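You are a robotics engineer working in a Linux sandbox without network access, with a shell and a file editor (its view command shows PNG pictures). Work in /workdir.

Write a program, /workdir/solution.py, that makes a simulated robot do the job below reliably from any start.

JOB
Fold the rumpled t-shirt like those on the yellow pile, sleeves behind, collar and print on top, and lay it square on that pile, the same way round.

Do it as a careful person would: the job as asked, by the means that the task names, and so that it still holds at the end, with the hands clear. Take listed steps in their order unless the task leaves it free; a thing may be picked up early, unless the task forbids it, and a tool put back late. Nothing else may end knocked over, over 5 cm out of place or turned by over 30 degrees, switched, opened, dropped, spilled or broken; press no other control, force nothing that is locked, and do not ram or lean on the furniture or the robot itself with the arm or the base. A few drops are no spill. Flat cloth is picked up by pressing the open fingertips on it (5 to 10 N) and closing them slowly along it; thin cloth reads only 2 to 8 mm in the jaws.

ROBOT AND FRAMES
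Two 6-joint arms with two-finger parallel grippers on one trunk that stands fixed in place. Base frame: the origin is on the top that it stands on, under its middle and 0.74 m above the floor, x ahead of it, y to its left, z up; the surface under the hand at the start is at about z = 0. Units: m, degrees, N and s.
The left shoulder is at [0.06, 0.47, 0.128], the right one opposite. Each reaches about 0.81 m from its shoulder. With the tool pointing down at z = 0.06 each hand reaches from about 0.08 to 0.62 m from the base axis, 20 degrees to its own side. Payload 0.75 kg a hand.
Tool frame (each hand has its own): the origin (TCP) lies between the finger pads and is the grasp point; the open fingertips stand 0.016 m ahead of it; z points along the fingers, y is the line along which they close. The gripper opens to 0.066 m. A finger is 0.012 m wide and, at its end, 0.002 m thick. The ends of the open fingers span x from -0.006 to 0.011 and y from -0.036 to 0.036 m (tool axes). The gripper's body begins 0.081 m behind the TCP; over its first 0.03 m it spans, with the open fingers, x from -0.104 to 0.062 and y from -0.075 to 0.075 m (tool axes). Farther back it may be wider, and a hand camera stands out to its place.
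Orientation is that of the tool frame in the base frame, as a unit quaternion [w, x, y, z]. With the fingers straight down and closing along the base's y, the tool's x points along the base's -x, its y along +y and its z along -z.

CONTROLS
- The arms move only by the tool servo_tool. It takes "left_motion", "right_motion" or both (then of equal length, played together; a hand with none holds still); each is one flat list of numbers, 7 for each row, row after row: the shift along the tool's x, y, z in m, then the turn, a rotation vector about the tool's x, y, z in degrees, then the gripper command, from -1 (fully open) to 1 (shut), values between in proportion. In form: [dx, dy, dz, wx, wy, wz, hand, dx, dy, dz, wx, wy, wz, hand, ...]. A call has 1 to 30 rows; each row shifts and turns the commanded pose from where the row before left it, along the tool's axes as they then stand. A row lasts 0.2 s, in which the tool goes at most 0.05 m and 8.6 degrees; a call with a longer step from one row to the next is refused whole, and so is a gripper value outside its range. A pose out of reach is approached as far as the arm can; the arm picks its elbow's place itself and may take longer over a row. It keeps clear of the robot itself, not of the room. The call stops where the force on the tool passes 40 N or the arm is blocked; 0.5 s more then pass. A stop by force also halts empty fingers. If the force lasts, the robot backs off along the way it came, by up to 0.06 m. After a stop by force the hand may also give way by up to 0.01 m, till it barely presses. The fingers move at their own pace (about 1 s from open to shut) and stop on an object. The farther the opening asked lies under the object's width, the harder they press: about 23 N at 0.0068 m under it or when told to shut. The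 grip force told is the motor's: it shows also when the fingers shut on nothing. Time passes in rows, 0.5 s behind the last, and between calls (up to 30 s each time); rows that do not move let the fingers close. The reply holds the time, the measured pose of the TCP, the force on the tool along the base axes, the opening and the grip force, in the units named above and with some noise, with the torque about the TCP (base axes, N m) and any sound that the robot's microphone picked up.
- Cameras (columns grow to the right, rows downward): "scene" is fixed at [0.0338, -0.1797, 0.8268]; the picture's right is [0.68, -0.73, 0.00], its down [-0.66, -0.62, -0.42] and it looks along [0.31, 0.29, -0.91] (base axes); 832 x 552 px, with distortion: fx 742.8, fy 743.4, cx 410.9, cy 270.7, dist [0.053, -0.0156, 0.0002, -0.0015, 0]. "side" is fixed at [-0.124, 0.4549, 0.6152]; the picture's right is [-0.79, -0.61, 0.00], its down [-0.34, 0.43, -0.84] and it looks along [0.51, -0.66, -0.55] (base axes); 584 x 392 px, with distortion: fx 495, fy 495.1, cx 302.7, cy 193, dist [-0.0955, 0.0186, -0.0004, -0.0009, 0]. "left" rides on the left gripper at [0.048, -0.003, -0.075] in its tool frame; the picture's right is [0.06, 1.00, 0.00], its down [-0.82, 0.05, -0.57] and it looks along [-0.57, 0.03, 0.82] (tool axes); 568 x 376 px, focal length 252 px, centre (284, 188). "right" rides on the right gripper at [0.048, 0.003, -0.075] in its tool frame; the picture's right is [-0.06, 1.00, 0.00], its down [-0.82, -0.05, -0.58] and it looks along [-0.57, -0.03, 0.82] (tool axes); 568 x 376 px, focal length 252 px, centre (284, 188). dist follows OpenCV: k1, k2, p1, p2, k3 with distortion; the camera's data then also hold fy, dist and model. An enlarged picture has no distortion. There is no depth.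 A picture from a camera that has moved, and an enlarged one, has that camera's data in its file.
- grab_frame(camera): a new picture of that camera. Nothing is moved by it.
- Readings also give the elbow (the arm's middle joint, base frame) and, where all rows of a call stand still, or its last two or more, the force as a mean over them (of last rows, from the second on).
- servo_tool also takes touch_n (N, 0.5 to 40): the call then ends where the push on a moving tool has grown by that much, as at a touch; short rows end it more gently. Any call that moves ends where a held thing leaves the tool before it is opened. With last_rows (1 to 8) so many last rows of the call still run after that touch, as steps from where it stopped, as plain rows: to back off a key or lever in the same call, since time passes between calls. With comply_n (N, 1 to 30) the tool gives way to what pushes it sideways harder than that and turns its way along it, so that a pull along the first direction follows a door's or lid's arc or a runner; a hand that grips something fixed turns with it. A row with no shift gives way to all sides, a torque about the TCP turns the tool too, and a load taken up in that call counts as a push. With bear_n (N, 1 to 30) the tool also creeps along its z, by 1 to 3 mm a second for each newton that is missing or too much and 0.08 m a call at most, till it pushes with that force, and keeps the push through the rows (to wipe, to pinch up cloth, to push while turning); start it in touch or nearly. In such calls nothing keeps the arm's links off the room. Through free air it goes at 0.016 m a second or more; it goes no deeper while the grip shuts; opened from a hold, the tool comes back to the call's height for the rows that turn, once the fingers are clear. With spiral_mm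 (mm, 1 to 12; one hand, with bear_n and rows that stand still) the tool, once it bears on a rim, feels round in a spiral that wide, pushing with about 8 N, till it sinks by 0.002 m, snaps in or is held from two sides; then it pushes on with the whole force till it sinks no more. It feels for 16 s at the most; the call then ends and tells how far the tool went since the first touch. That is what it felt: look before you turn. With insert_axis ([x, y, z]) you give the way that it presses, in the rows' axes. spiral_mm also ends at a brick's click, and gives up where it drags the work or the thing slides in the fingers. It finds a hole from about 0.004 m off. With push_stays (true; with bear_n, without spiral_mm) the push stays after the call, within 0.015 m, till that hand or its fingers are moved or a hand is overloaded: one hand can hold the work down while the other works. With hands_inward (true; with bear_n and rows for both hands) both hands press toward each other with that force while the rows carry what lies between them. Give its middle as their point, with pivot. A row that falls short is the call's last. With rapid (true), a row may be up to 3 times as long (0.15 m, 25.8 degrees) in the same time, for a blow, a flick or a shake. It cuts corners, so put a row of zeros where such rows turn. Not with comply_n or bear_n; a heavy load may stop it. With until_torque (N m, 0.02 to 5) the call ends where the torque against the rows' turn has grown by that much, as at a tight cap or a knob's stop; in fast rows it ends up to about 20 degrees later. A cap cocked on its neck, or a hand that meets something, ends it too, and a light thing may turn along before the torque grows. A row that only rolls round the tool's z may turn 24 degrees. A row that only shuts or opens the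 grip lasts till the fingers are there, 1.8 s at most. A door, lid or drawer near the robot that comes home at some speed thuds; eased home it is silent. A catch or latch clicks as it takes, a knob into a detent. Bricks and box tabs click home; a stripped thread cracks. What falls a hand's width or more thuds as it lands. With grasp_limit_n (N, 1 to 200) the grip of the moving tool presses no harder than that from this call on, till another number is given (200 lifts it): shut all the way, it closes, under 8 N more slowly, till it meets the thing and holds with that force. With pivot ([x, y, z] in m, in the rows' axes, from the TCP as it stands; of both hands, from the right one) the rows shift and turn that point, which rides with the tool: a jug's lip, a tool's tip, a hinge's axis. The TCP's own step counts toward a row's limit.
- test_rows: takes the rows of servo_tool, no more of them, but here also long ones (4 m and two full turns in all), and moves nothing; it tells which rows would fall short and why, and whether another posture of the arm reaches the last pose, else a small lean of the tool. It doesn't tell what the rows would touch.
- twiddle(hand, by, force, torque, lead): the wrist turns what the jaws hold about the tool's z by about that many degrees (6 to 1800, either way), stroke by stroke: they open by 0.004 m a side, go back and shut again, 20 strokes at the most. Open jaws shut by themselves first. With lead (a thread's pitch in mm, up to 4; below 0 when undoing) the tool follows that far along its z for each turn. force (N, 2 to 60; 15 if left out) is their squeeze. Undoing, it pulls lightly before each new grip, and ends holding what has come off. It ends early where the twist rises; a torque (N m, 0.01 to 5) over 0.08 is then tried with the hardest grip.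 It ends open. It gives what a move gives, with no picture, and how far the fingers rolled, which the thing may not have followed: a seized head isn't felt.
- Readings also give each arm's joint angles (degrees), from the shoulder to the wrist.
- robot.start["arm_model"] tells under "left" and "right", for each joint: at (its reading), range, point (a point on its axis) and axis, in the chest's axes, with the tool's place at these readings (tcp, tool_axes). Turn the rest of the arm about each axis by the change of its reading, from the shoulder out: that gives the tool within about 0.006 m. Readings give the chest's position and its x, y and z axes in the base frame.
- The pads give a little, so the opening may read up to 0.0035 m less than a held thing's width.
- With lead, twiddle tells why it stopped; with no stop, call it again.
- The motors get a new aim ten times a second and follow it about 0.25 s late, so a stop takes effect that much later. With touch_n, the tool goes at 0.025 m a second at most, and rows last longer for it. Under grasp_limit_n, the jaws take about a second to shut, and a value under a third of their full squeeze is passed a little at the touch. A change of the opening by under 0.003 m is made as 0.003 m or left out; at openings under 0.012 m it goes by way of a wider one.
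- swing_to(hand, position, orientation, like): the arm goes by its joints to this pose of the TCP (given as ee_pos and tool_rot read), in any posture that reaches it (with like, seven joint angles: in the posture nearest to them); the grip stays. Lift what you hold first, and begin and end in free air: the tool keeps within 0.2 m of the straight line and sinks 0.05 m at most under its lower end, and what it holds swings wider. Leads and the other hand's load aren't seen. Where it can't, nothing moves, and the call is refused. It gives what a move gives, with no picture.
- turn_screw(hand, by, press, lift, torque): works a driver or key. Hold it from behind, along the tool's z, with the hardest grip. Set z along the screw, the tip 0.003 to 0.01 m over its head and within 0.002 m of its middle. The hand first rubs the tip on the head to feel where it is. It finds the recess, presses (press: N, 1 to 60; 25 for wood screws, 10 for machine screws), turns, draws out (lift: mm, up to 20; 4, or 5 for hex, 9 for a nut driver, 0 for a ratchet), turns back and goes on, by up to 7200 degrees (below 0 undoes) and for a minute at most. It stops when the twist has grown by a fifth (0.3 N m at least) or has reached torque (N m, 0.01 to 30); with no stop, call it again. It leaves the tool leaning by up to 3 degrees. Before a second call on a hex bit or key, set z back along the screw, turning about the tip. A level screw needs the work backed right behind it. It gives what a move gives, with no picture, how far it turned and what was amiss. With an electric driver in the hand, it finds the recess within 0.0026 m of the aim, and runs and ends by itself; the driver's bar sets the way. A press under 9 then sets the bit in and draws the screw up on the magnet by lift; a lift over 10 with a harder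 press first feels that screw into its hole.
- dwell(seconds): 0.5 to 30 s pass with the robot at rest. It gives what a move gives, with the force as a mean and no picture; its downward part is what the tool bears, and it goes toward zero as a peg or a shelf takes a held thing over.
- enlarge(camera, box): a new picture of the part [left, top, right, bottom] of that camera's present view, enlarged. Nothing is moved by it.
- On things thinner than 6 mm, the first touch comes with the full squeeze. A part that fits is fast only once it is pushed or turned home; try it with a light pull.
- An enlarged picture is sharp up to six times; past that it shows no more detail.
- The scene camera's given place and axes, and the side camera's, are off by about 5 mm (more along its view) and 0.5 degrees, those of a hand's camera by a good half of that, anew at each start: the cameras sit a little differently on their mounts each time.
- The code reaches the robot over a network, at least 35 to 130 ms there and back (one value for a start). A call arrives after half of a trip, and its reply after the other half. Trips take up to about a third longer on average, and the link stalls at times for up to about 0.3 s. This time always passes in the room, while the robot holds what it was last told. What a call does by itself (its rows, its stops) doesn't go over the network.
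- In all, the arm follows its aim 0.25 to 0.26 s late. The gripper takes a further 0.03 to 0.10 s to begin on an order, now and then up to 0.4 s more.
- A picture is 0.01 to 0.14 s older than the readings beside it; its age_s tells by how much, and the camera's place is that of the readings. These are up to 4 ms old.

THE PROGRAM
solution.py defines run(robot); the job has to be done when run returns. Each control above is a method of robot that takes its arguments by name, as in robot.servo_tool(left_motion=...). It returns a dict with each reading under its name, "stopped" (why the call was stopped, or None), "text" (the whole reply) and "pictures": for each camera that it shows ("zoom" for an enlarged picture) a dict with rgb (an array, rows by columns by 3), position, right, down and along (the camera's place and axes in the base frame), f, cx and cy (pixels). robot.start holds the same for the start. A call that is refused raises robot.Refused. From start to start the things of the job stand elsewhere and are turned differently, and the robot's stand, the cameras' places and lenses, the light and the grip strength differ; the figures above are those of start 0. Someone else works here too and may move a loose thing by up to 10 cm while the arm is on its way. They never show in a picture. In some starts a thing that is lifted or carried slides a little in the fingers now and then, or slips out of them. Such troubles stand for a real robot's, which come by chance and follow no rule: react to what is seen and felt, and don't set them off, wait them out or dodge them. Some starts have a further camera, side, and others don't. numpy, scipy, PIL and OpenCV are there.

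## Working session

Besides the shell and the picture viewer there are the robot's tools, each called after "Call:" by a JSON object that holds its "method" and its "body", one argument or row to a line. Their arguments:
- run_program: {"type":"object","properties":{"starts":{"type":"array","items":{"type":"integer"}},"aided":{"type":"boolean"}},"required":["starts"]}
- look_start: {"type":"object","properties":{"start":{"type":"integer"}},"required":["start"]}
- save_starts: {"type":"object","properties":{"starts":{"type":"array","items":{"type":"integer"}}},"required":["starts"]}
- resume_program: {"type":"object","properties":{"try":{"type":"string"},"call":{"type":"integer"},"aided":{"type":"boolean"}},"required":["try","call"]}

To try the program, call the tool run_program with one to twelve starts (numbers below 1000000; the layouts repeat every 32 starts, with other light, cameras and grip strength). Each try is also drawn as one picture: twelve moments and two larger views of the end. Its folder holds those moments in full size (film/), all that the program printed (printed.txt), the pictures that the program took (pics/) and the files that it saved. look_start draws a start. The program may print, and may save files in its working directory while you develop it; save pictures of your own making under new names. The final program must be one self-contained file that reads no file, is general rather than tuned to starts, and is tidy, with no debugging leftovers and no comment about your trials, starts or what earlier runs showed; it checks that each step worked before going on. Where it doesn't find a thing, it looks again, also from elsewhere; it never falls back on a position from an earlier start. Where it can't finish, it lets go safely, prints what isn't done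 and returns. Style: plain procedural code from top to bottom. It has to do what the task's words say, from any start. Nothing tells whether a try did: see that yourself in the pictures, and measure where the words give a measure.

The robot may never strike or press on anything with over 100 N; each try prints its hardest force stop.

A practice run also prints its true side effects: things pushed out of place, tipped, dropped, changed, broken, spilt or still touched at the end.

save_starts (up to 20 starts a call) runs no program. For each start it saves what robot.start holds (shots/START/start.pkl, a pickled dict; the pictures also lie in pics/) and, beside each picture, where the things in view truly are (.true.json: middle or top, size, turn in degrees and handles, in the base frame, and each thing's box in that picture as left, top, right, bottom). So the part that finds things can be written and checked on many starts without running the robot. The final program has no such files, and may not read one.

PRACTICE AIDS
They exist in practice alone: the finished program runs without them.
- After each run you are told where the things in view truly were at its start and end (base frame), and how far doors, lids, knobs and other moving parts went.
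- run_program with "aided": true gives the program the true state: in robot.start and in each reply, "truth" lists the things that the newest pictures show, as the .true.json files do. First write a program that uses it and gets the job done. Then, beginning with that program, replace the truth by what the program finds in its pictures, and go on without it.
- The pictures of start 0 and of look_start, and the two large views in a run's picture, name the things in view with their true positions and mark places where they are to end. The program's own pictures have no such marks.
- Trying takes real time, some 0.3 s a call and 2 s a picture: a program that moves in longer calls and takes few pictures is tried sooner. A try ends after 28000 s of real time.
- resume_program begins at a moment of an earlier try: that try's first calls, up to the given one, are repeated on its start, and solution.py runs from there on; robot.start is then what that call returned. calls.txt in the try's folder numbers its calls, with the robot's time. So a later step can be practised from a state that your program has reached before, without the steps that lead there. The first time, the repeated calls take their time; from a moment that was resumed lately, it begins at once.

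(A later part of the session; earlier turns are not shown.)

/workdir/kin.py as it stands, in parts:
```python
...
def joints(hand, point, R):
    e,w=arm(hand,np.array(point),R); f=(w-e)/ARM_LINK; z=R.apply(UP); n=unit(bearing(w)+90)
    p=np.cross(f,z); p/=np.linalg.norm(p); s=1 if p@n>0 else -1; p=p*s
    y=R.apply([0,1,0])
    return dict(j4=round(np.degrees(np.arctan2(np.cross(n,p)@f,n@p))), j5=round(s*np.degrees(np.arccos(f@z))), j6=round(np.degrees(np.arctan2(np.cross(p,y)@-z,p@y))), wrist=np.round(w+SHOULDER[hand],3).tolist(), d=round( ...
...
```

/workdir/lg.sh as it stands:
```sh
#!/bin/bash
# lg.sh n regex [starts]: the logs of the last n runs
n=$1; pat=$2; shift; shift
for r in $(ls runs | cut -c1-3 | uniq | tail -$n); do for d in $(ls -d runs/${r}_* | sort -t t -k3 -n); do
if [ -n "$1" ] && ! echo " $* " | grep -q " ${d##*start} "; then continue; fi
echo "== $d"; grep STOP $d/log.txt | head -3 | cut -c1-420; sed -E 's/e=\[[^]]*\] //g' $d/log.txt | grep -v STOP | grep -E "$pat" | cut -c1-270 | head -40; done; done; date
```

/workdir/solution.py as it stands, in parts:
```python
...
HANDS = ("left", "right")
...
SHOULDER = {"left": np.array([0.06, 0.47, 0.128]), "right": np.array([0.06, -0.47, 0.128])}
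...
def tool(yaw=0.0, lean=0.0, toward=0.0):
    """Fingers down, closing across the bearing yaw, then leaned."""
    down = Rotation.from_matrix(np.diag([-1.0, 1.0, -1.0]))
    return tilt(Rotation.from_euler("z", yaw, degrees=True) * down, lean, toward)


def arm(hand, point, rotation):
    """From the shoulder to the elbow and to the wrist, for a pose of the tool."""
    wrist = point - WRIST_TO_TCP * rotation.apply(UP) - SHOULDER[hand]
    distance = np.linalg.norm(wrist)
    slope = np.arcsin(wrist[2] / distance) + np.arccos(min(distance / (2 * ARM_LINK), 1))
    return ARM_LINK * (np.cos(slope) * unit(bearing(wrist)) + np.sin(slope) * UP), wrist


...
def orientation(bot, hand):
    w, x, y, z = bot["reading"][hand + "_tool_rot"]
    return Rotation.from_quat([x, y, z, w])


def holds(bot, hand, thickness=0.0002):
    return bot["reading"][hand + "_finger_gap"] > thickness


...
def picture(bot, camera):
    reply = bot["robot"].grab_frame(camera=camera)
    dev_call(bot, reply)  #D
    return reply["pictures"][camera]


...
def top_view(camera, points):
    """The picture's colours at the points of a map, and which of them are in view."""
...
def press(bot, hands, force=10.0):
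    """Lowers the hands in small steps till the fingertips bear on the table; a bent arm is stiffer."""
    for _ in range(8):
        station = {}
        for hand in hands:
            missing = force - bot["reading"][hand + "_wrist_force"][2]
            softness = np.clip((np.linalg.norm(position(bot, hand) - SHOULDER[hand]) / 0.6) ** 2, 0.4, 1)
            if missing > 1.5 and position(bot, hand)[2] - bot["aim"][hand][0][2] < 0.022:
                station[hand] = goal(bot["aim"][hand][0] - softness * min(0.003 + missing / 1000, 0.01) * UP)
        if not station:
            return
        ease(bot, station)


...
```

```bash
cd /workdir && cat > dry.py <<'E'
import sys, json, glob, os, numpy as np
from PIL import Image
os.makedirs('/tmp/dry',exist_ok=True)
import solution as S
from solution import *
from kin import joints
def cam(f):
    c=json.load(open(f[:-3]+'json')); c['rgb']=np.array(Image.open(f).convert('RGB')); return c
run=sys.argv[1]; seq=[cam(f) for f in sorted(glob.glob(f'/workdir/runs/{run}/pics/*_scene.png'))]
os.chdir('/tmp/dry'); open('log.txt','w')
order=eval(sys.argv[2])
class Refused(Exception): pass
class Fake:
    Refused=Refused
    def __init__(s):
        s.p={'left':np.array([0.32,0.153,0.23]),'right':np.array([0.34,-0.1,0.25])}; s.R={h:tool() for h in HANDS}; s.g={h:0.066 for h in HANDS}; s.t=0; s.k=0; s.cur=seq[0]; s.last={}
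        s.start={**s.reply(),'pictures':{'scene':seq[0]}}
    def reply(s):
        r={'text':'clock','stopped':None,'clock':round(s.t,1)}
        for h in HANDS:
            x,y,z,w=s.R[h].as_quat(); r[h+'_ee_pos']=np.round(s.p[h],4).tolist(); r[h+'_tool_rot']=[w,x,y,z]; r[h+'_finger_gap']=max(s.g[h],0.006); r[h+'_wrist_force']=[0,0,10]
        return r
    def servo_tool(s,left_motion=None,right_motion=None,**o):
        m={'left':left_motion,'right':right_motion}; m={h:np.reshape(v,(-1,7)) for h,v in m.items() if v}
        n=len(next(iter(m.values()))); assert 1<=n<=30
        import traceback; who='>'.join(f.name for f in traceback.extract_stack()[2:-3] if f.name not in('move','carry','run'))
        worst={}
        for i in range(n):
            for h,v in m.items():
                k=3 if o.get('rapid') else 1
                assert np.linalg.norm(v[i,:3])<=0.05*k and np.linalg.norm(v[i,3:6])<=8.6*k and abs(v[i,6])<=1
                s.p[h]=s.p[h]+s.R[h].apply(v[i,:3]); s.R[h]=s.R[h]*Rotation.from_rotvec(v[i,3:6],degrees=True); s.g[h]=(1-v[i,6])/2*0.066
                j=joints(h,s.p[h],s.R[h])
                if abs(j['j6'])>168 or abs(j['j5'])>122 or j['j5']<0: worst[h]=(j,np.round(s.p[h],3))
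            pts={}
            for h in HANDS:
                e,w=arm(h,s.p[h],s.R[h]); e,w=e+SHOULDER[h],w+SHOULDER[h]
                pts[h]=[(e+(w-e)*t,0.04) for t in np.linspace(0,1,8)]+[(s.p[h]+s.R[h].apply(q),r) for q,r in (([0,0,-0.15],.04),([0,0,-0.1],.05),([0,0.04,-0.095],.03),([0,-0.04,-0.095],.03),([0.06,0,-0.09],.035),([-0.07,0,-0.1],.03),([0,0,-0.03],.02))]
            d=min(np.linalg.norm(a-b)-ra-rb for a,ra in pts['left'] for b,rb in pts['right'])
            if d<min(0.035,worst.get('d',(1,))[0]): worst['d']=(round(d,3),np.round(s.p['left'],2),np.round(s.p['right'],2))
        if worst: print(who,worst)
        s.t+=0.2*n+0.5
        return s.reply()
    def dwell(s,seconds): return s.reply()
    def grab_frame(s,camera): return {'text':'clock','pictures':{camera:s.cur}}
r=Fake()
scan0=S.scan
def scan(bot,level):
    r.cur=seq[order[min(r.k,len(order)-1)]]; r.k+=1; return scan0(bot,level)
S.scan=scan
def hv(bot,hand,points):
    if points[0,0,2]>0.04:
        c=np.zeros(points.shape); c[:]=(90,110,130); d=np.abs(points[...,:2]-PILE); c[(d[...,0]<.098)&(d[...,1]<.089)]=(200,170,50); c[(d[...,0]<.02)&(d[...,1]<.02)]=(200,50,50); return c,np.ones(points.shape[:2],bool)
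    return top_view(r.cur,points)
PILE=eval(sys.argv[3]); S.hand_view=hv
S.dev_end=lambda *a:None; S.dev_before=lambda *a:None; S.dev_scene=lambda *a:None
S.run(r); print(r.t,r.k)
E
python3 dry.py 086_start22 "[1,2,3,4,5,6,7,8,9,9]" "(0.253,-0.265)" 2>&1 | tail -30; grep -E "flat|side|strip|half|packet|trial|beyond|pile" /tmp/dry/log.txt | cut -c1-200
```

```text
The folded shirt lies on the yellow pile.
205.1 10
#1 pile [0.253, -0.266, 0.0] 0.0000 0.1940 0.1760 0.0000
#38 flat {hem=[0.5359, 0.0512, 0.0] heading=-10.3681} [0.3846 0.3847] -0.2281 0.2084 0.1152
#43 side right {hem=[0.5359, 0.0512, 0.0] heading=-10.3681} {hem=[0.535, -0.012, 0.0] heading=0.0000} [[0.0106 -0.1401] [0.2881 -0.2113]]
#54 side left {hem=[0.5439, -0.0048, 0.0] heading=1.6319} {hem=[0.535, 0.039, 0.0] heading=0.0000} [[0.0139 0.1414] [0.2810 0.1899]]
#60 strip [0.0891 -0.0959] [0.0936 -0.0898] [0.0915 -0.0837] [0.0977 -0.0695] -0.0096 0.3907
#68 half frame {hem=[0.1987, 0.033, 0.0] heading=-0.4522} 0.1562
#70 half slant -0.4522 0.2173
#75 pile [0.252, -0.266, 0.0] 0.0000 0.1940 0.1760 0.0000
#77 pile offset right -0.0700 [0.0, -0.002, 0.0] [0.182, -0.3345, 0.17]
#79 pile offset right 0.0500 [0.006, 0.002, 0.0] [0.302, -0.3365, 0.17]
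#82 pile offset left -0.0700 [0.0, 0.004, 0.0] [0.1813, -0.1995, 0.17]
#82 pile fine [0.252, -0.2673, 0.0] 0.5729 [0.0, 0.004, 0.0]
#84 packet 1.2189 0.1929 0.1929 0.9240
#100 trial miss -0.0115 0.0540
#115 beyond 0.0000
```

Call:
{"method": "run_program", "body": {
  "starts": [7,22,21,30,13,8,115,123,128,130,131,112],
  "aided": true
}}

```text
start 7: the program ran to its end; ended at 307 s after 192 calls; force stops 0; side effects: none; picture: runs/089_start7/film.png
truly, at the start (base frame, m): yellow t-shirt middle [0.313, 0.035, 0.023], its own corners (two of the hem, then the upper outer ends) [[0.403, 0.046, 0.002], [0.339, 0.111, 0.015], [0.266, 0.128, 0.011], [0.338, -0.07, 0.001]], the middle of its top edge [0.21, 0.079, 0.015], 24% lying open; folded white t-shirt middle [0.273, 0.507, 0.071], turned -91.0 degrees; folded yellow t-shirt middle [0.253, -0.315, 0.051], turned -90.0 degrees; folded white t-shirt middle [0.274, 0.504, 0.05], turned -90.0 degrees; folded yellow t-shirt middle [0.253, -0.321, 0.03], turned -89.0 degrees; folded white t-shirt middle [0.272, 0.499, 0.03], turned -89.0 degrees; folded yellow t-shirt middle [0.258, -0.316, 0.01], turned -91.0 degrees; caddy cross wall middle [0.405, -0.713, 0.037], turned 0.0 degrees; folded white t-shirt middle [0.278, 0.505, 0.01], turned -91.0 degrees; caddy cross wall middle [0.405, -0.751, 0.037], turned 0.0 degrees; marker plate middle [0.285, -0.74, 0.008], turned -90.0 degrees; cross wall holder middle [0.405, -0.77, 0.008], turned -90.0 degrees; pink memo block middle [0.195, -0.78, 0.039], turned -90.0 degrees
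truly, at the end (base frame, m): yellow t-shirt middle [0.228, -0.312, 0.076], its own corners (two of the hem, then the upper outer ends) [[0.267, -0.285, 0.082], [0.256, -0.381, 0.063], [0.265, -0.324, 0.063], [0.27, -0.293, 0.07]], the middle of its top edge [0.341, -0.332, 0.063], 30% lying open; folded white t-shirt middle [0.273, 0.507, 0.071], turned -91.0 degrees; folded white t-shirt middle [0.274, 0.504, 0.05], turned -90.0 degrees; folded yellow t-shirt middle [0.253, -0.315, 0.051], turned -90.0 degrees; folded white t-shirt middle [0.272, 0.499, 0.03], turned -89.0 degrees; folded yellow t-shirt middle [0.253, -0.321, 0.03], turned -89.0 degrees; folded white t-shirt middle [0.278, 0.505, 0.01], turned -91.0 degrees; folded yellow t-shirt middle [0.258, -0.316, 0.01], turned -91.0 degrees; caddy cross wall middle [0.405, -0.713, 0.037], turned 0.0 degrees; caddy cross wall middle [0.405, -0.751, 0.037], turned 0.0 degrees; marker plate middle [0.285, -0.74, 0.008], turned -90.0 degrees; cross wall holder middle [0.405, -0.77, 0.008], turned -90.0 degrees; pink memo block middle [0.195, -0.78, 0.039], turned -90.0 degrees
The folded shirt lies on the yellow pile.

start 22: the program ran to its end; ended at 308 s after 166 calls; force stops 0; side effects: none; picture: runs/089_start22/film.png
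truly, at the start (base frame, m): yellow t-shirt middle [0.291, 0.158, 0.023], its own corners (two of the hem, then the upper outer ends) [[0.364, 0.212, 0.002], [0.276, 0.238, 0.015], [0.204, 0.217, 0.011], [0.364, 0.079, 0.001]], the middle of its top edge [0.179, 0.146, 0.015], 24% lying open; caddy cross wall middle [0.405, -0.663, 0.037], turned 0.0 degrees; caddy cross wall middle [0.405, -0.701, 0.037], turned 0.0 degrees; folded yellow t-shirt middle [0.253, -0.265, 0.051], turned -90.0 degrees; folded yellow t-shirt middle [0.253, -0.271, 0.03], turned -89.0 degrees; folded yellow t-shirt middle [0.258, -0.266, 0.01], turned -91.0 degrees; marker plate middle [0.285, -0.69, 0.008], turned -90.0 degrees; cross wall holder middle [0.405, -0.72, 0.008], turned -90.0 degrees; folded white t-shirt middle [0.273, 0.557, 0.071], turned -91.0 degrees; folded white t-shirt middle [0.274, 0.554, 0.05], turned -90.0 degrees; folded white t-shirt middle [0.272, 0.549, 0.03], turned -89.0 degrees; folded white t-shirt middle [0.278, 0.555, 0.01], turned -91.0 degrees
truly, at the end (base frame, m): yellow t-shirt middle [0.233, -0.273, 0.073], its own corners (two of the hem, then the upper outer ends) [[0.309, -0.222, 0.073], [0.292, -0.386, 0.03], [0.254, -0.256, 0.07], [0.269, -0.285, 0.066]], the middle of its top edge [0.338, -0.273, 0.063], 31% lying open; folded white t-shirt middle [0.273, 0.557, 0.071], turned -91.0 degrees; folded white t-shirt middle [0.274, 0.554, 0.05], turned -90.0 degrees; folded white t-shirt middle [0.272, 0.549, 0.03], turned -89.0 degrees; folded yellow t-shirt middle [0.253, -0.265, 0.051], turned -90.0 degrees; folded yellow t-shirt middle [0.253, -0.271, 0.03], turned -89.0 degrees; folded white t-shirt middle [0.278, 0.555, 0.01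], turned -91.0 degrees; folded yellow t-shirt middle [0.258, -0.266, 0.01], turned -91.0 degrees; caddy cross wall middle [0.405, -0.663, 0.037], turned 0.0 degrees; caddy cross wall middle [0.405, -0.701, 0.037], turned 0.0 degrees; marker plate middle [0.285, -0.69, 0.008], turned -90.0 degrees; cross wall holder middle [0.405, -0.72, 0.008], turned -90.0 degrees
The folded shirt lies on the yellow pile.

start 21: the program ran to its end; ended at 339 s after 242 calls; force stops 0; side effects: none; picture: runs/089_start21/film.png
truly, at the start (base frame, m): yellow t-shirt middle [0.274, 0.03, 0.023], its own corners (two of the hem, then the upper outer ends) [[0.365, 0.025, 0.002], [0.314, 0.101, 0.015], [0.245, 0.13, 0.011], [0.28, -0.077, 0.001]], the middle of its top edge [0.18, 0.092, 0.015], 24% lying open; folded yellow t-shirt middle [0.303, -0.365, 0.051], turned -90.0 degrees; folded yellow t-shirt middle [0.303, -0.371, 0.03], turned -89.0 degrees; folded white t-shirt middle [0.323, 0.457, 0.071], turned -91.0 degrees; folded yellow t-shirt middle [0.308, -0.366, 0.01], turned -91.0 degrees; folded white t-shirt middle [0.324, 0.454, 0.05], turned -90.0 degrees; folded white t-shirt middle [0.322, 0.449, 0.03], turned -89.0 degrees; folded white t-shirt middle [0.328, 0.455, 0.01], turned -91.0 degrees
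truly, at the end (base frame, m): yellow t-shirt middle [0.358, 0.019, 0.005], its own corners (two of the hem, then the upper outer ends) [[0.544, 0.167, 0.002], [0.556, -0.122, 0.012], [0.257, -0.19, 0.017], [0.238, 0.214, 0.005]], the middle of its top edge [0.26, 0.016, 0.002], 87% lying open; folded white t-shirt middle [0.323, 0.457, 0.071], turned -91.0 degrees; folded white t-shirt middle [0.324, 0.454, 0.05], turned -90.0 degrees; folded yellow t-shirt middle [0.303, -0.365, 0.051], turned -90.0 degrees; folded white t-shirt middle [0.322, 0.449, 0.03], turned -89.0 degrees; folded yellow t-shirt middle [0.303, -0.371, 0.03], turned -89.0 degrees; folded white t-shirt middle [0.328, 0.455, 0.01], turned -91.0 degrees; folded yellow t-shirt middle [0.308, -0.366, 0.01], turned -91.0 degrees; caddy cross wall middle [0.455, -0.763, 0.037], turned 0.0 degrees; marker plate middle [0.335, -0.79, 0.008], turned -90.0 degrees
Spreading the shirt again: the shirt does not lie flat.
Spreading the shirt again: the shirt does not lie flat.
Spreading the shirt again: the shirt does not lie flat.
Spreading the shirt again: the shirt does not lie flat.
Spreading the shirt again: the shirt does not lie flat.
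Spreading the shirt again: the shirt does not lie flat.
The shirt is not folded: it could not be spread out flat.

start 30: the program ran to its end; ended at 394 s after 239 calls; force stops 0; side effects: none; picture: runs/089_start30/film.png
truly, at the start (base frame, m): yellow t-shirt middle [0.333, 0.052, 0.023], its own corners (two of the hem, then the upper outer ends) [[0.423, 0.056, 0.002], [0.365, 0.126, 0.015], [0.293, 0.149, 0.011], [0.349, -0.054, 0.001]], the middle of its top edge [0.233, 0.104, 0.015], 24% lying open; folded yellow t-shirt middle [0.303, -0.315, 0.051], turned -90.0 degrees; folded yellow t-shirt middle [0.303, -0.321, 0.03], turned -89.0 degrees; folded white t-shirt middle [0.323, 0.507, 0.071], turned -91.0 degrees; folded yellow t-shirt middle [0.308, -0.316, 0.01], turned -91.0 degrees; folded white t-shirt middle [0.324, 0.504, 0.05], turned -90.0 degrees; folded white t-shirt middle [0.322, 0.499, 0.03], turned -89.0 degrees; folded white t-shirt middle [0.328, 0.505, 0.01], turned -91.0 degrees
truly, at the end (base frame, m): yellow t-shirt middle [0.289, -0.323, 0.077], its own corners (two of the hem, then the upper outer ends) [[0.355, -0.279, 0.076], [0.369, -0.364, 0.074], [0.312, -0.374, 0.083], [0.318, -0.31, 0.07]], the middle of its top edge [0.388, -0.335, 0.063], 26% lying open; folded white t-shirt middle [0.323, 0.507, 0.071], turned -91.0 degrees; folded white t-shirt middle [0.324, 0.504, 0.05], turned -90.0 degrees; folded yellow t-shirt middle [0.303, -0.315, 0.051], turned -90.0 degrees; folded white t-shirt middle [0.322, 0.499, 0.03], turned -89.0 degrees; folded yellow t-shirt middle [0.303, -0.321, 0.03], turned -89.0 degrees; folded white t-shirt middle [0.328, 0.505, 0.01], turned -91.0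 degrees; folded yellow t-shirt middle [0.308, -0.316, 0.01], turned -91.0 degrees; caddy cross wall middle [0.455, -0.713, 0.037], turned 0.0 degrees; marker plate middle [0.335, -0.74, 0.008], turned -90.0 degrees; caddy cross wall middle [0.455, -0.751, 0.037], turned 0.0 degrees; pink memo block middle [0.245, -0.78, 0.039], turned -90.0 degrees; cross wall holder middle [0.455, -0.77, 0.008], turned -90.0 degrees
Spreading the shirt again: the shirt has not come open.
Spreading the shirt again: the shirt does not lie flat.
The folded shirt lies on the yellow pile.

start 13: the program ran to its end; ended at 277 s after 176 calls; force stops 0; side effects: none; picture: runs/089_start13/film.png
truly, at the start (base frame, m): yellow t-shirt middle [0.321, 0.117, 0.023], its own corners (two of the hem, then the upper outer ends) [[0.394, 0.172, 0.002], [0.306, 0.197, 0.015], [0.234, 0.175, 0.011], [0.394, 0.039, 0.001]], the middle of its top edge [0.209, 0.105, 0.015], 24% lying open; folded white t-shirt middle [0.323, 0.507, 0.071], turned -91.0 degrees; folded white t-shirt middle [0.323, 0.504, 0.05], turned -90.0 degrees; folded white t-shirt middle [0.322, 0.499, 0.03], turned -89.0 degrees; folded yellow t-shirt middle [0.303, -0.315, 0.051], turned -90.0 degrees; folded white t-shirt middle [0.327, 0.506, 0.01], turned -91.0 degrees; folded yellow t-shirt middle [0.303, -0.321, 0.03], turned -89.0 degrees; folded yellow t-shirt middle [0.308, -0.315, 0.01], turned -91.0 degrees
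truly, at the end (base frame, m): yellow t-shirt middle [0.284, -0.325, 0.077], its own corners (two of the hem, then the upper outer ends) [[0.344, -0.283, 0.072], [0.35, -0.395, 0.066], [0.309, -0.36, 0.066], [0.3, -0.295, 0.081]], the middle of its top edge [0.396, -0.306, 0.063], 28% lying open; folded white t-shirt middle [0.323, 0.507, 0.071], turned -91.0 degrees; folded white t-shirt middle [0.323, 0.504, 0.05], turned -90.0 degrees; folded yellow t-shirt middle [0.303, -0.315, 0.051], turned -90.0 degrees; folded white t-shirt middle [0.322, 0.499, 0.03], turned -89.0 degrees; folded yellow t-shirt middle [0.303, -0.321, 0.03], turned -89.0 degrees; folded white t-shirt middle [0.327, 0.506, 0.01], turned -91.0 degrees; folded yellow t-shirt middle [0.308, -0.315, 0.01], turned -91.0 degrees; caddy cross wall middle [0.455, -0.713, 0.037], turned 0.0 degrees; marker plate middle [0.335, -0.74, 0.008], turned -90.0 degrees; caddy cross wall middle [0.455, -0.751, 0.037], turned 0.0 degrees; cross wall holder middle [0.455, -0.77, 0.008], turned -90.0 degrees
The folded shirt lies on the yellow pile.

start 8: the program ran to its end; ended at 533 s after 306 calls; force stops 0; side effects: none; picture: runs/089_start8/film.png
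truly, at the start (base frame, m): yellow t-shirt middle [0.334, 0.12, 0.023], its own corners (two of the hem, then the upper outer ends) [[0.42, 0.151, 0.002], [0.343, 0.2, 0.015], [0.268, 0.201, 0.011], [0.382, 0.024, 0.001]], the middle of its top edge [0.224, 0.14, 0.015], 24% lying open; folded yellow t-shirt middle [0.303, -0.315, 0.051], turned -90.0 degrees; folded white t-shirt middle [0.323, 0.507, 0.071], turned -91.0 degrees; folded white t-shirt middle [0.324, 0.504, 0.05], turned -90.0 degrees; folded yellow t-shirt middle [0.303, -0.321, 0.03], turned -89.0 degrees; folded white t-shirt middle [0.322, 0.499, 0.03], turned -89.0 degrees; folded yellow t-shirt middle [0.308, -0.316, 0.01], turned -91.0 degrees; folded white t-shirt middle [0.328, 0.505, 0.01], turned -91.0 degrees
truly, at the end (base frame, m): yellow t-shirt middle [0.281, -0.32, 0.075], its own corners (two of the hem, then the upper outer ends) [[0.362, -0.3, 0.07], [0.338, -0.339, 0.073], [0.313, -0.354, 0.073], [0.306, -0.317, 0.078]], the middle of its top edge [0.389, -0.341, 0.063], 28% lying open; folded white t-shirt middle [0.323, 0.507, 0.071], turned -91.0 degrees; folded white t-shirt middle [0.324, 0.504, 0.05], turned -90.0 degrees; folded yellow t-shirt middle [0.303, -0.315, 0.051], turned -90.0 degrees; folded white t-shirt middle [0.322, 0.499, 0.03], turned -89.0 degrees; folded yellow t-shirt middle [0.302, -0.321, 0.03], turned -89.0 degrees; folded white t-shirt middle [0.328, 0.505, 0.01], turned -91.0 degrees; folded yellow t-shirt middle [0.308, -0.316, 0.01], turned -91.0 degrees; caddy cross wall middle [0.455, -0.713, 0.037], turned 0.0 degrees; marker plate middle [0.335, -0.74, 0.008], turned -90.0 degrees; caddy cross wall middle [0.455, -0.751, 0.037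], turned 0.0 degrees; pink memo block middle [0.245, -0.78, 0.039], turned -90.0 degrees; cross wall holder middle [0.455, -0.77, 0.008], turned -90.0 degrees
Spreading the shirt again: the shirt does not lie flat.
The folded shirt lies on the yellow pile.

start 115: the program ran to its end; ended at 163 s after 90 calls; force stops 1, the hardest at 47 N; side effects: none; picture: runs/089_start115/film.png
truly, at the start (base frame, m): yellow t-shirt middle [0.227, 0.099, 0.023], its own corners (two of the hem, then the upper outer ends) [[0.303, 0.15, 0.002], [0.216, 0.179, 0.015], [0.143, 0.161, 0.011], [0.297, 0.017, 0.001]], the middle of its top edge [0.115, 0.091, 0.015], 23% lying open; folded yellow t-shirt middle [0.253, -0.315, 0.051], turned -90.0 degrees; folded yellow t-shirt middle [0.253, -0.321, 0.03], turned -89.0 degrees; folded white t-shirt middle [0.273, 0.507, 0.071], turned -91.0 degrees; folded yellow t-shirt middle [0.258, -0.316, 0.01], turned -91.0 degrees; folded white t-shirt middle [0.274, 0.504, 0.05], turned -90.0 degrees; caddy cross wall middle [0.405, -0.713, 0.037], turned 0.0 degrees; folded white t-shirt middle [0.272, 0.499, 0.03], turned -89.0 degrees; folded white t-shirt middle [0.278, 0.505, 0.01], turned -91.0 degrees; caddy cross wall middle [0.405, -0.751, 0.037], turned 0.0 degrees; marker plate middle [0.285, -0.74, 0.008], turned -90.0 degrees; cross wall holder middle [0.405, -0.77, 0.008], turned -90.0 degrees
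truly, at the end (base frame, m): yellow t-shirt middle [0.347, -0.015, 0.007], its own corners (two of the hem, then the upper outer ends) [[0.542, 0.052, 0.011], [0.546, -0.056, 0.018], [0.262, -0.037, 0.024], [0.248, 0.019, 0.026]], the middle of its top edge [0.176, -0.04, 0.002], 56% lying open; folded white t-shirt middle [0.273, 0.507, 0.071], turned -91.0 degrees; folded white t-shirt middle [0.274, 0.504, 0.05], turned -90.0 degrees; folded yellow t-shirt middle [0.253, -0.315, 0.051], turned -90.0 degrees; folded white t-shirt middle [0.272, 0.499, 0.03], turned -89.0 degrees; folded yellow t-shirt middle [0.253, -0.321, 0.03], turned -89.0 degrees; folded white t-shirt middle [0.278, 0.505, 0.01], turned -91.0 degrees; folded yellow t-shirt middle [0.258, -0.316, 0.01], turned -91.0 degrees; caddy cross wall middle [0.405, -0.713, 0.037], turned 0.0 degrees; caddy cross wall middle [0.405, -0.751, 0.037], turned 0.0 degrees; marker plate middle [0.285, -0.74, 0.008], turned -90.0 degrees; cross wall holder middle [0.405, -0.77, 0.008], turned -90.0 degrees
The shirt is not folded: a move ended early (stopped in row 10 (right hand): the force on the tool passed its limit at 47 N (the readings are from after the stop); the commanded pose is now the measured one).

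start 123: the program ran to its end; ended at 298 s after 173 calls; force stops 0; side effects: none; picture: runs/089_start123/film.png
truly, at the start (base frame, m): yellow t-shirt middle [0.272, 0.073, 0.023], its own corners (two of the hem, then the upper outer ends) [[0.358, 0.105, 0.002], [0.28, 0.153, 0.015], [0.206, 0.153, 0.011], [0.321, -0.023, 0.001]], the middle of its top edge [0.161, 0.092, 0.015], 24% lying open; caddy cross wall middle [0.405, -0.663, 0.037], turned 0.0 degrees; caddy cross wall middle [0.405, -0.701, 0.037], turned 0.0 degrees; folded yellow t-shirt middle [0.253, -0.265, 0.051], turned -90.0 degrees; folded yellow t-shirt middle [0.253, -0.271, 0.03], turned -89.0 degrees; folded white t-shirt middle [0.273, 0.557, 0.071], turned -91.0 degrees; folded yellow t-shirt middle [0.258, -0.266, 0.01], turned -91.0 degrees; marker plate middle [0.285, -0.69, 0.008], turned -90.0 degrees; cross wall holder middle [0.405, -0.72, 0.008], turned -90.0 degrees; folded white t-shirt middle [0.274, 0.554, 0.05], turned -90.0 degrees; folded white t-shirt middle [0.272, 0.549, 0.03], turned -89.0 degrees; folded white t-shirt middle [0.278, 0.555, 0.01], turned -91.0 degrees; pink memo block middle [0.195, -0.73, 0.039], turned -90.0 degrees
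truly, at the end (base frame, m): yellow t-shirt middle [0.238, -0.268, 0.074], its own corners (two of the hem, then the upper outer ends) [[0.318, -0.225, 0.076], [0.314, -0.329, 0.067], [0.279, -0.291, 0.071], [0.277, -0.262, 0.066]], the middle of its top edge [0.339, -0.275, 0.063], 28% lying open; folded white t-shirt middle [0.273, 0.557, 0.071], turned -91.0 degrees; folded white t-shirt middle [0.274, 0.554, 0.05], turned -90.0 degrees; folded yellow t-shirt middle [0.253, -0.265, 0.051], turned -90.0 degrees; folded white t-shirt middle [0.272, 0.549, 0.03], turned -89.0 degrees; folded yellow t-shirt middle [0.253, -0.271, 0.03], turned -89.0 degrees; folded white t-shirt middle [0.278, 0.555, 0.01], turned -91.0 degrees; folded yellow t-shirt middle [0.258, -0.266, 0.01], turned -91.0 degrees; caddy cross wall middle [0.405, -0.663, 0.037], turned 0.0 degrees; caddy cross wall middle [0.405, -0.701, 0.037], turned 0.0 degrees; marker plate middle [0.285, -0.69, 0.008], turned -90.0 degrees; cross wall holder middle [0.405, -0.72, 0.008], turned -90.0 degrees; pink memo block middle [0.195, -0.73, 0.039], turned -90.0 degrees
The folded shirt lies on the yellow pile.

start 128: the program ran to its end; ended at 276 s after 171 calls; force stops 0; side effects: none; picture: runs/089_start128/film.png
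truly, at the start (base frame, m): yellow t-shirt middle [0.362, 0.06, 0.023], its own corners (two of the hem, then the upper outer ends) [[0.44, 0.106, 0.002], [0.356, 0.14, 0.015], [0.282, 0.127, 0.011], [0.426, -0.026, 0.001]], the middle of its top edge [0.249, 0.06, 0.015], 24% lying open; folded yellow t-shirt middle [0.303, -0.365, 0.051], turned -90.0 degrees; folded white t-shirt middle [0.323, 0.457, 0.071], turned -91.0 degrees; folded yellow t-shirt middle [0.303, -0.371, 0.03], turned -89.0 degrees; folded yellow t-shirt middle [0.308, -0.366, 0.01], turned -91.0 degrees; folded white t-shirt middle [0.324, 0.454, 0.05], turned -90.0 degrees; folded white t-shirt middle [0.322, 0.449, 0.03], turned -89.0 degrees; folded white t-shirt middle [0.328, 0.455, 0.01], turned -91.0 degrees
truly, at the end (base frame, m): yellow t-shirt middle [0.288, -0.354, 0.076], its own corners (two of the hem, then the upper outer ends) [[0.365, -0.32, 0.068], [0.366, -0.409, 0.067], [0.33, -0.356, 0.079], [0.311, -0.348, 0.066]], the middle of its top edge [0.389, -0.355, 0.063], 27% lying open; folded white t-shirt middle [0.323, 0.457, 0.071], turned -91.0 degrees; folded white t-shirt middle [0.324, 0.454, 0.05], turned -90.0 degrees; folded yellow t-shirt middle [0.3, -0.362, 0.051], turned -91.0 degrees; folded white t-shirt middle [0.322, 0.449, 0.03], turned -89.0 degrees; folded yellow t-shirt middle [0.3, -0.369, 0.03], turned -89.0 degrees; folded white t-shirt middle [0.328, 0.455, 0.01], turned -91.0 degrees; folded yellow t-shirt middle [0.306, -0.363, 0.01], turned -92.0 degrees; caddy cross wall middle [0.455, -0.763, 0.037], turned 0.0 degrees; marker plate middle [0.335, -0.79, 0.008], turned -90.0 degrees
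The folded shirt lies on the yellow pile.

start 130: the program ran to its end; ended at 308 s after 182 calls; force stops 0; side effects: none; picture: runs/089_start130/film.png
truly, at the start (base frame, m): yellow t-shirt middle [0.337, 0.16, 0.023], its own corners (two of the hem, then the upper outer ends) [[0.422, 0.192, 0.002], [0.345, 0.241, 0.015], [0.27, 0.24, 0.011], [0.386, 0.065, 0.001]], the middle of its top edge [0.226, 0.179, 0.015], 24% lying open; folded white t-shirt middle [0.323, 0.557, 0.071], turned -91.0 degrees; folded yellow t-shirt middle [0.303, -0.265, 0.051], turned -90.0 degrees; folded white t-shirt middle [0.323, 0.554, 0.05], turned -90.0 degrees; folded yellow t-shirt middle [0.303, -0.271, 0.03], turned -89.0 degrees; folded white t-shirt middle [0.322, 0.549, 0.03], turned -89.0 degrees; folded yellow t-shirt middle [0.308, -0.265, 0.01], turned -91.0 degrees; folded white t-shirt middle [0.327, 0.556, 0.01], turned -91.0 degrees
truly, at the end (base frame, m): yellow t-shirt middle [0.284, -0.27, 0.074], its own corners (two of the hem, then the upper outer ends) [[0.356, -0.251, 0.08], [0.338, -0.365, 0.058], [0.338, -0.284, 0.065], [0.315, -0.289, 0.066]], the middle of its top edge [0.389, -0.274, 0.063], 28% lying open; folded white t-shirt middle [0.323, 0.557, 0.071], turned -91.0 degrees; folded white t-shirt middle [0.323, 0.554, 0.05], turned -90.0 degrees; folded yellow t-shirt middle [0.303, -0.264, 0.051], turned -90.0 degrees; folded white t-shirt middle [0.322, 0.549, 0.03], turned -89.0 degrees; folded yellow t-shirt middle [0.303, -0.271, 0.03], turned -89.0 degrees; folded white t-shirt middle [0.327, 0.556, 0.01], turned -91.0 degrees; folded yellow t-shirt middle [0.308, -0.265, 0.01], turned -91.0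 degrees; caddy cross wall middle [0.455, -0.663, 0.037], turned 0.0 degrees; marker plate middle [0.335, -0.69, 0.008], turned -90.0 degrees; caddy cross wall middle [0.455, -0.701, 0.037], turned 0.0 degrees; cross wall holder middle [0.455, -0.72, 0.008], turned -90.0 degrees
The folded shirt lies on the yellow pile.

start 131: the program ran to its end; ended at 295 s after 181 calls; force stops 0; side effects: none; picture: runs/089_start131/film.png
truly, at the start (base frame, m): yellow t-shirt middle [0.351, 0.094, 0.023], its own corners (two of the hem, then the upper outer ends) [[0.442, 0.082, 0.002], [0.396, 0.161, 0.015], [0.329, 0.196, 0.011], [0.35, -0.013, 0.001]], the middle of its top edge [0.262, 0.162, 0.015], 24% lying open; folded white t-shirt middle [0.323, 0.507, 0.071], turned -91.0 degrees; folded white t-shirt middle [0.323, 0.504, 0.05], turned -90.0 degrees; folded yellow t-shirt middle [0.303, -0.315, 0.051], turned -90.0 degrees; folded white t-shirt middle [0.322, 0.499, 0.03], turned -89.0 degrees; folded yellow t-shirt middle [0.303, -0.321, 0.03], turned -89.0 degrees; folded yellow t-shirt middle [0.308, -0.315, 0.01], turned -91.0 degrees; folded white t-shirt middle [0.327, 0.506, 0.01], turned -91.0 degrees
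truly, at the end (base frame, m): yellow t-shirt middle [0.306, -0.32, 0.076], its own corners (two of the hem, then the upper outer ends) [[0.393, -0.244, 0.066], [0.358, -0.368, 0.072], [0.338, -0.322, 0.09], [0.336, -0.307, 0.068]], the middle of its top edge [0.409, -0.346, 0.051], 30% lying open; folded white t-shirt middle [0.323, 0.507, 0.071], turned -91.0 degrees; folded white t-shirt middle [0.323, 0.504, 0.05], turned -90.0 degrees; folded yellow t-shirt middle [0.303, -0.315, 0.051], turned -90.0 degrees; folded white t-shirt middle [0.322, 0.499, 0.03], turned -89.0 degrees; folded yellow t-shirt middle [0.303, -0.321, 0.03], turned -89.0 degrees; folded white t-shirt middle [0.327, 0.506, 0.01], turned -91.0 degrees; folded yellow t-shirt middle [0.308, -0.315, 0.01], turned -91.0 degrees; caddy cross wall middle [0.455, -0.713, 0.037], turned 0.0 degrees; marker plate middle [0.335, -0.74, 0.008], turned -90.0 degrees; caddy cross wall middle [0.455, -0.751, 0.037], turned 0.0 degrees; cross wall holder middle [0.455, -0.77, 0.008], turned -90.0 degrees
The folded shirt lies on the yellow pile.

start 112: the program ran to its end; ended at 304 s after 186 calls; force stops 0; side effects: none; picture: runs/089_start112/film.png
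truly, at the start (base frame, m): yellow t-shirt middle [0.287, 0.095, 0.023], its own corners (two of the hem, then the upper outer ends) [[0.376, 0.076, 0.002], [0.336, 0.159, 0.015], [0.273, 0.198, 0.011], [0.277, -0.012, 0.001]], the middle of its top edge [0.203, 0.17, 0.015], 24% lying open; folded yellow t-shirt middle [0.303, -0.315, 0.051], turned -90.0 degrees; folded yellow t-shirt middle [0.303, -0.321, 0.03], turned -89.0 degrees; folded yellow t-shirt middle [0.308, -0.315, 0.01], turned -91.0 degrees; folded white t-shirt middle [0.323, 0.507, 0.071], turned -91.0 degrees; folded white t-shirt middle [0.323, 0.504, 0.05], turned -90.0 degrees; folded white t-shirt middle [0.322, 0.499, 0.03], turned -89.0 degrees; folded white t-shirt middle [0.327, 0.506, 0.01], turned -91.0 degrees
truly, at the end (base frame, m): yellow t-shirt middle [0.294, -0.321, 0.077], its own corners (two of the hem, then the upper outer ends) [[0.375, -0.31, 0.069], [0.355, -0.368, 0.066], [0.362, -0.329, 0.074], [0.305, -0.329, 0.075]], the middle of its top edge [0.401, -0.302, 0.062], 27% lying open; folded white t-shirt middle [0.323, 0.507, 0.071], turned -91.0 degrees; folded white t-shirt middle [0.323, 0.504, 0.05], turned -90.0 degrees; folded yellow t-shirt middle [0.303, -0.315, 0.051], turned -90.0 degrees; folded white t-shirt middle [0.322, 0.499, 0.03], turned -89.0 degrees; folded yellow t-shirt middle [0.303, -0.321, 0.03], turned -89.0 degrees; folded white t-shirt middle [0.327, 0.506, 0.01], turned -91.0 degrees; folded yellow t-shirt middle [0.308, -0.315, 0.01], turned -91.0 degrees; caddy cross wall middle [0.455, -0.713, 0.037], turned 0.0 degrees; marker plate middle [0.335, -0.74, 0.008], turned -90.0 degrees; caddy cross wall middle [0.455, -0.751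, 0.037], turned 0.0 degrees; cross wall holder middle [0.455, -0.77, 0.008], turned -90.0 degrees
The folded shirt lies on the yellow pile.
```

```bash
cd /workdir && ./lg.sh 1 "flat |half slant|packet [-0-9]|trial miss|END|beyond|strip" | cut -c1-230; ./multi.py last "trial|_top|fromleft" 230
```

```text
== runs/089_start7
#51 flat {hem=[0.5388, 0.0743, 0.0] heading=-6.2166} [0.3753 0.3748] -0.2309 0.2160 0.1126
#112 strip [0.0899 -0.0880] [0.0925 -0.0891] [0.0877 -0.0920] [0.0791 -0.0960] -0.0027 0.3778
#126 half slant 2.1515 0.2120
#146 packet 8.2759 0.2073 0.1876 0.9070
#168 trial miss -0.0056 -0.0080
#184 beyond 0.0200
#187 END top 0.1060 neck [88 -17] hem [[14 30] [3 -66]] cuffs [[12 -9] [17 22]] mid [-25 3] corners [[-108 -73] [66 -100] [95 58] [-86 103]]
== runs/089_start8
#84 flat {hem=[0.5289, 0.0812, 0.0] heading=-3.7036} [0.3516 0.3619] -0.2308 0.2168 0.1106
#171 flat {hem=[0.5543, 0.083, 0.0] heading=-1.4879} [0.3835 0.3831] -0.2168 0.2296 0.1190
#226 strip [0.0917 -0.0671] [0.0974 -0.0741] [0.0990 -0.0765] [0.1047 -0.0810] -0.0081 0.3827
#240 half slant -6.6361 0.2122
#260 packet 7.1250 0.1967 0.1893 0.9066
#282 trial miss -0.0064 0.0160
#298 beyond 0.0130
#301 END top 0.1010 neck [86 -26] hem [[59 15] [35 -24]] cuffs [[10 -39] [3 -2]] mid [-22 -5] corners [[-108 -76] [77 -92] [80 59] [-79 86]]
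== runs/089_start13
#57 flat {hem=[0.544, 0.0199, 0.0] heading=0.2865} [0.3798 0.3823] -0.2165 0.2196 0.1147
#91 strip [0.0896 -0.0866] [0.0852 -0.0890] [0.0763 -0.0880] [0.0713 -0.0870] -0.0044 0.3826
#107 half slant 2.8022 0.2049
#127 packet -2.3859 0.2012 0.1877 0.8999
#152 trial miss 0.0034 -0.0040
#168 beyond 0.0160
#171 END top 0.1040 neck [93 9] hem [[41 32] [47 -80]] cuffs [[6 -45] [-3 20]] mid [-19 -10] corners [[-97 71] [-94 -89] [88 -85] [96 62]]
== runs/089_start21
#54 flat {hem=[0.535, 0.0167, 0.0] heading=0.9548} [0.3386 0.3521] -0.2125 0.2160 0.0998
#91 flat {hem=[0.551, 0.0221, 0.0] heading=2.4132} [0.3294 0.3370] -0.2144 0.2145 0.1050
#127 flat {hem=[0.5433, 0.0159, 0.0] heading=1.2088} [0.3123 0.3112] -0.2141 0.2142 0.1011
#163 flat {hem=[0.534, 0.0146, 0.0] heading=0.6808} [0.3071 0.3004] -0.2154 0.2107 0.0993
#200 flat {hem=[0.5371, 0.019, 0.0] heading=1.6000} [0.3064 0.3061] -0.2113 0.2148 0.0991
#237 flat {hem=[0.5585, 0.0185, 0.0] heading=0.3581} [0.3301 0.3271] -0.2147 0.2014 0.1037
== runs/089_start22
#53 flat {hem=[0.5394, 0.0785, 0.0] heading=-3.0325} [0.3858 0.3846] -0.2353 0.2165 0.1159
#84 strip [0.0884 -0.0960] [0.0931 -0.0932] [0.0886 -0.0858] [0.0860 -0.0804] -0.0068 0.3856
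#99 half slant 1.0065 0.2139
#119 packet 2.4896 0.2023 0.1852 0.9240
#142 trial miss -0.0072 -0.0220
#158 beyond 0.0151
#161 END top 0.1020 neck [85 -8] hem [[56 43] [39 -121]] cuffs [[1 9] [16 -20]] mid [-20 -8] corners [[-103 82] [-94 -84] [81 -93] [64 86]]
== runs/089_start30
#76 flat {hem=[0.5049, 0.0796, 0.0] heading=22.2949} [0.1895 0.2525] -0.1243 0.1653 0.0504
#113 flat {hem=[0.5433, 0.0442, 0.0] heading=-1.4321} [0.3701 0.3641] -0.2115 0.1904 0.1093
#145 strip [0.0909 -0.0815] [0.0945 -0.0800] [0.0890 -0.0775] [0.0955 -0.0710] -0.0250 0.3738
#172 half slant 0.0026 0.2027
#192 packet -0.7345 0.2028 0.1703 0.9162
#215 trial miss -0.0204 -0.0340
#231 beyond 0.0100
#234 END top 0.1010 neck [85 -20] hem [[52 36] [66 -49]] cuffs [[9 -59] [15 5]] mid [-14 -8] corners [[-85 -81] [86 -85] [86 62] [-96 75]]
== runs/089_start112
#53 flat {hem=[0.5374, 0.0484, 0.0] heading=0.8912} [0.3809 0.3863] -0.2281 0.2262 0.1177
#90 strip [0.0796 -0.0947] [0.0805 -0.0961] [0.0771 -0.0940] [0.0791 -0.0935] -0.0041 0.3925
#119 half slant 2.5024 0.2053
#139 packet 11.6336 0.2001 0.1814 0.9111
#162 trial miss -0.0220 0.0320
#178 beyond 0.0138
#181 END top 0.1000 neck [98 13] hem [[72 5] [52 -53]] cuffs [[59 -14] [2 -14]] mid [-9 -6] corners [[-87 -80] [89 -81] [104 65] [-75 84]]
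== runs/089_start115
#87 STOP stopped in row 10 (right hand): the force on the tool passed its limit at 47 N (the readings are from after the stop); the commanded pose is now the measured one [right hand): the force on the tool passed its limit at 47 
#50 flat {hem=[0.546, 0.0523, 0.0] heading=-0.9548} [0.3807 0.3752] -0.2270 0.2169 0.1144
#82 strip [0.0899 -0.1044] [0.0912 -0.0958] [0.0899 -0.0858] [0.0951 -0.0786] -0.0072 0.3841
== runs/089_start123
#52 flat {hem=[0.54, 0.0879, 0.0] heading=-0.2540} [0.3802 0.3818] -0.2272 0.2188 0.1158
#84 strip [0.0884 -0.1006] [0.0884 -0.0943] [0.0849 -0.0860] [0.0855 -0.0817] -0.0099 0.3837
#105 half slant 1.0979 0.2106
#125 packet -1.0416 0.1953 0.1827 0.9280
#149 trial miss -0.0077 -0.0140
#165 beyond 0.0082
#168 END top 0.0980 neck [86 -10] hem [[65 40] [61 -64]] cuffs [[26 -26] [24 3]] mid [-15 -3] corners [[-97 -78] [79 -85] [81 76] [-93 85]]
== runs/089_start128
#52 flat {hem=[0.5372, 0.0205, 0.0] heading=-0.9821} [0.3840 0.3843] -0.2273 0.2227 0.1156
#90 strip [0.0800 -0.0848] [0.0845 -0.0885] [0.0838 -0.0897] [0.0885 -0.0889] -0.0087 0.3868
#104 half slant -2.0450 0.2144
#124 packet 3.0128 0.1975 0.1807 0.9311
#147 trial miss -0.0158 0.0240
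#163 beyond 0.0240
#166 END top 0.1000 neck [86 10] hem [[62 45] [63 -44]] cuffs [[27 9] [8 17]] mid [-15 11] corners [[-104 -62] [71 -81] [96 57] [-75 96]]
== runs/089_start130
#55 flat {hem=[0.542, 0.0927, 0.0] heading=1.1104} [0.3774 0.3832] -0.2272 0.2169 0.1152
#94 strip [0.0847 -0.0798] [0.0871 -0.0796] [0.0843 -0.0801] [0.0879 -0.0765] -0.0079 0.3811
#115 half slant 1.3385 0.2041
#135 packet -2.4367 0.2001 0.1689 0.9345
#158 trial miss -0.0111 0.0080
#174 beyond 0.0183
#177 END top 0.0990 neck [86 -10] hem [[53 13] [35 -101]] cuffs [[35 -20] [12 -25]] mid [-19 -6] corners [[-110 -66] [75 -93] [78 75] [-89 85]]
== runs/089_start131
#51 flat {hem=[0.532, 0.058, 0.0] heading=0.0000} [0.3640 0.3660] -0.2280 0.2240 0.1123
#85 strip [0.0909 -0.0935] [0.0897 -0.0947] [0.0831 -0.0912] [0.0805 -0.0858] -0.0200 0.3718
#113 half slant 3.9222 0.2059
#133 packet 3.0128 0.2046 0.1996 0.8751
#157 trial miss 0.0007 -0.0200
#173 beyond 0.0199
#176 END top 0.1020 neck [106 -31] hem [[90 71] [55 -53]] cuffs [[35 -7] [33 8]] mid [3 -5] corners [[-98 -80] [94 -94] [103 60] [-53 94]]
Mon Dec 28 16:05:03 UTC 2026
```

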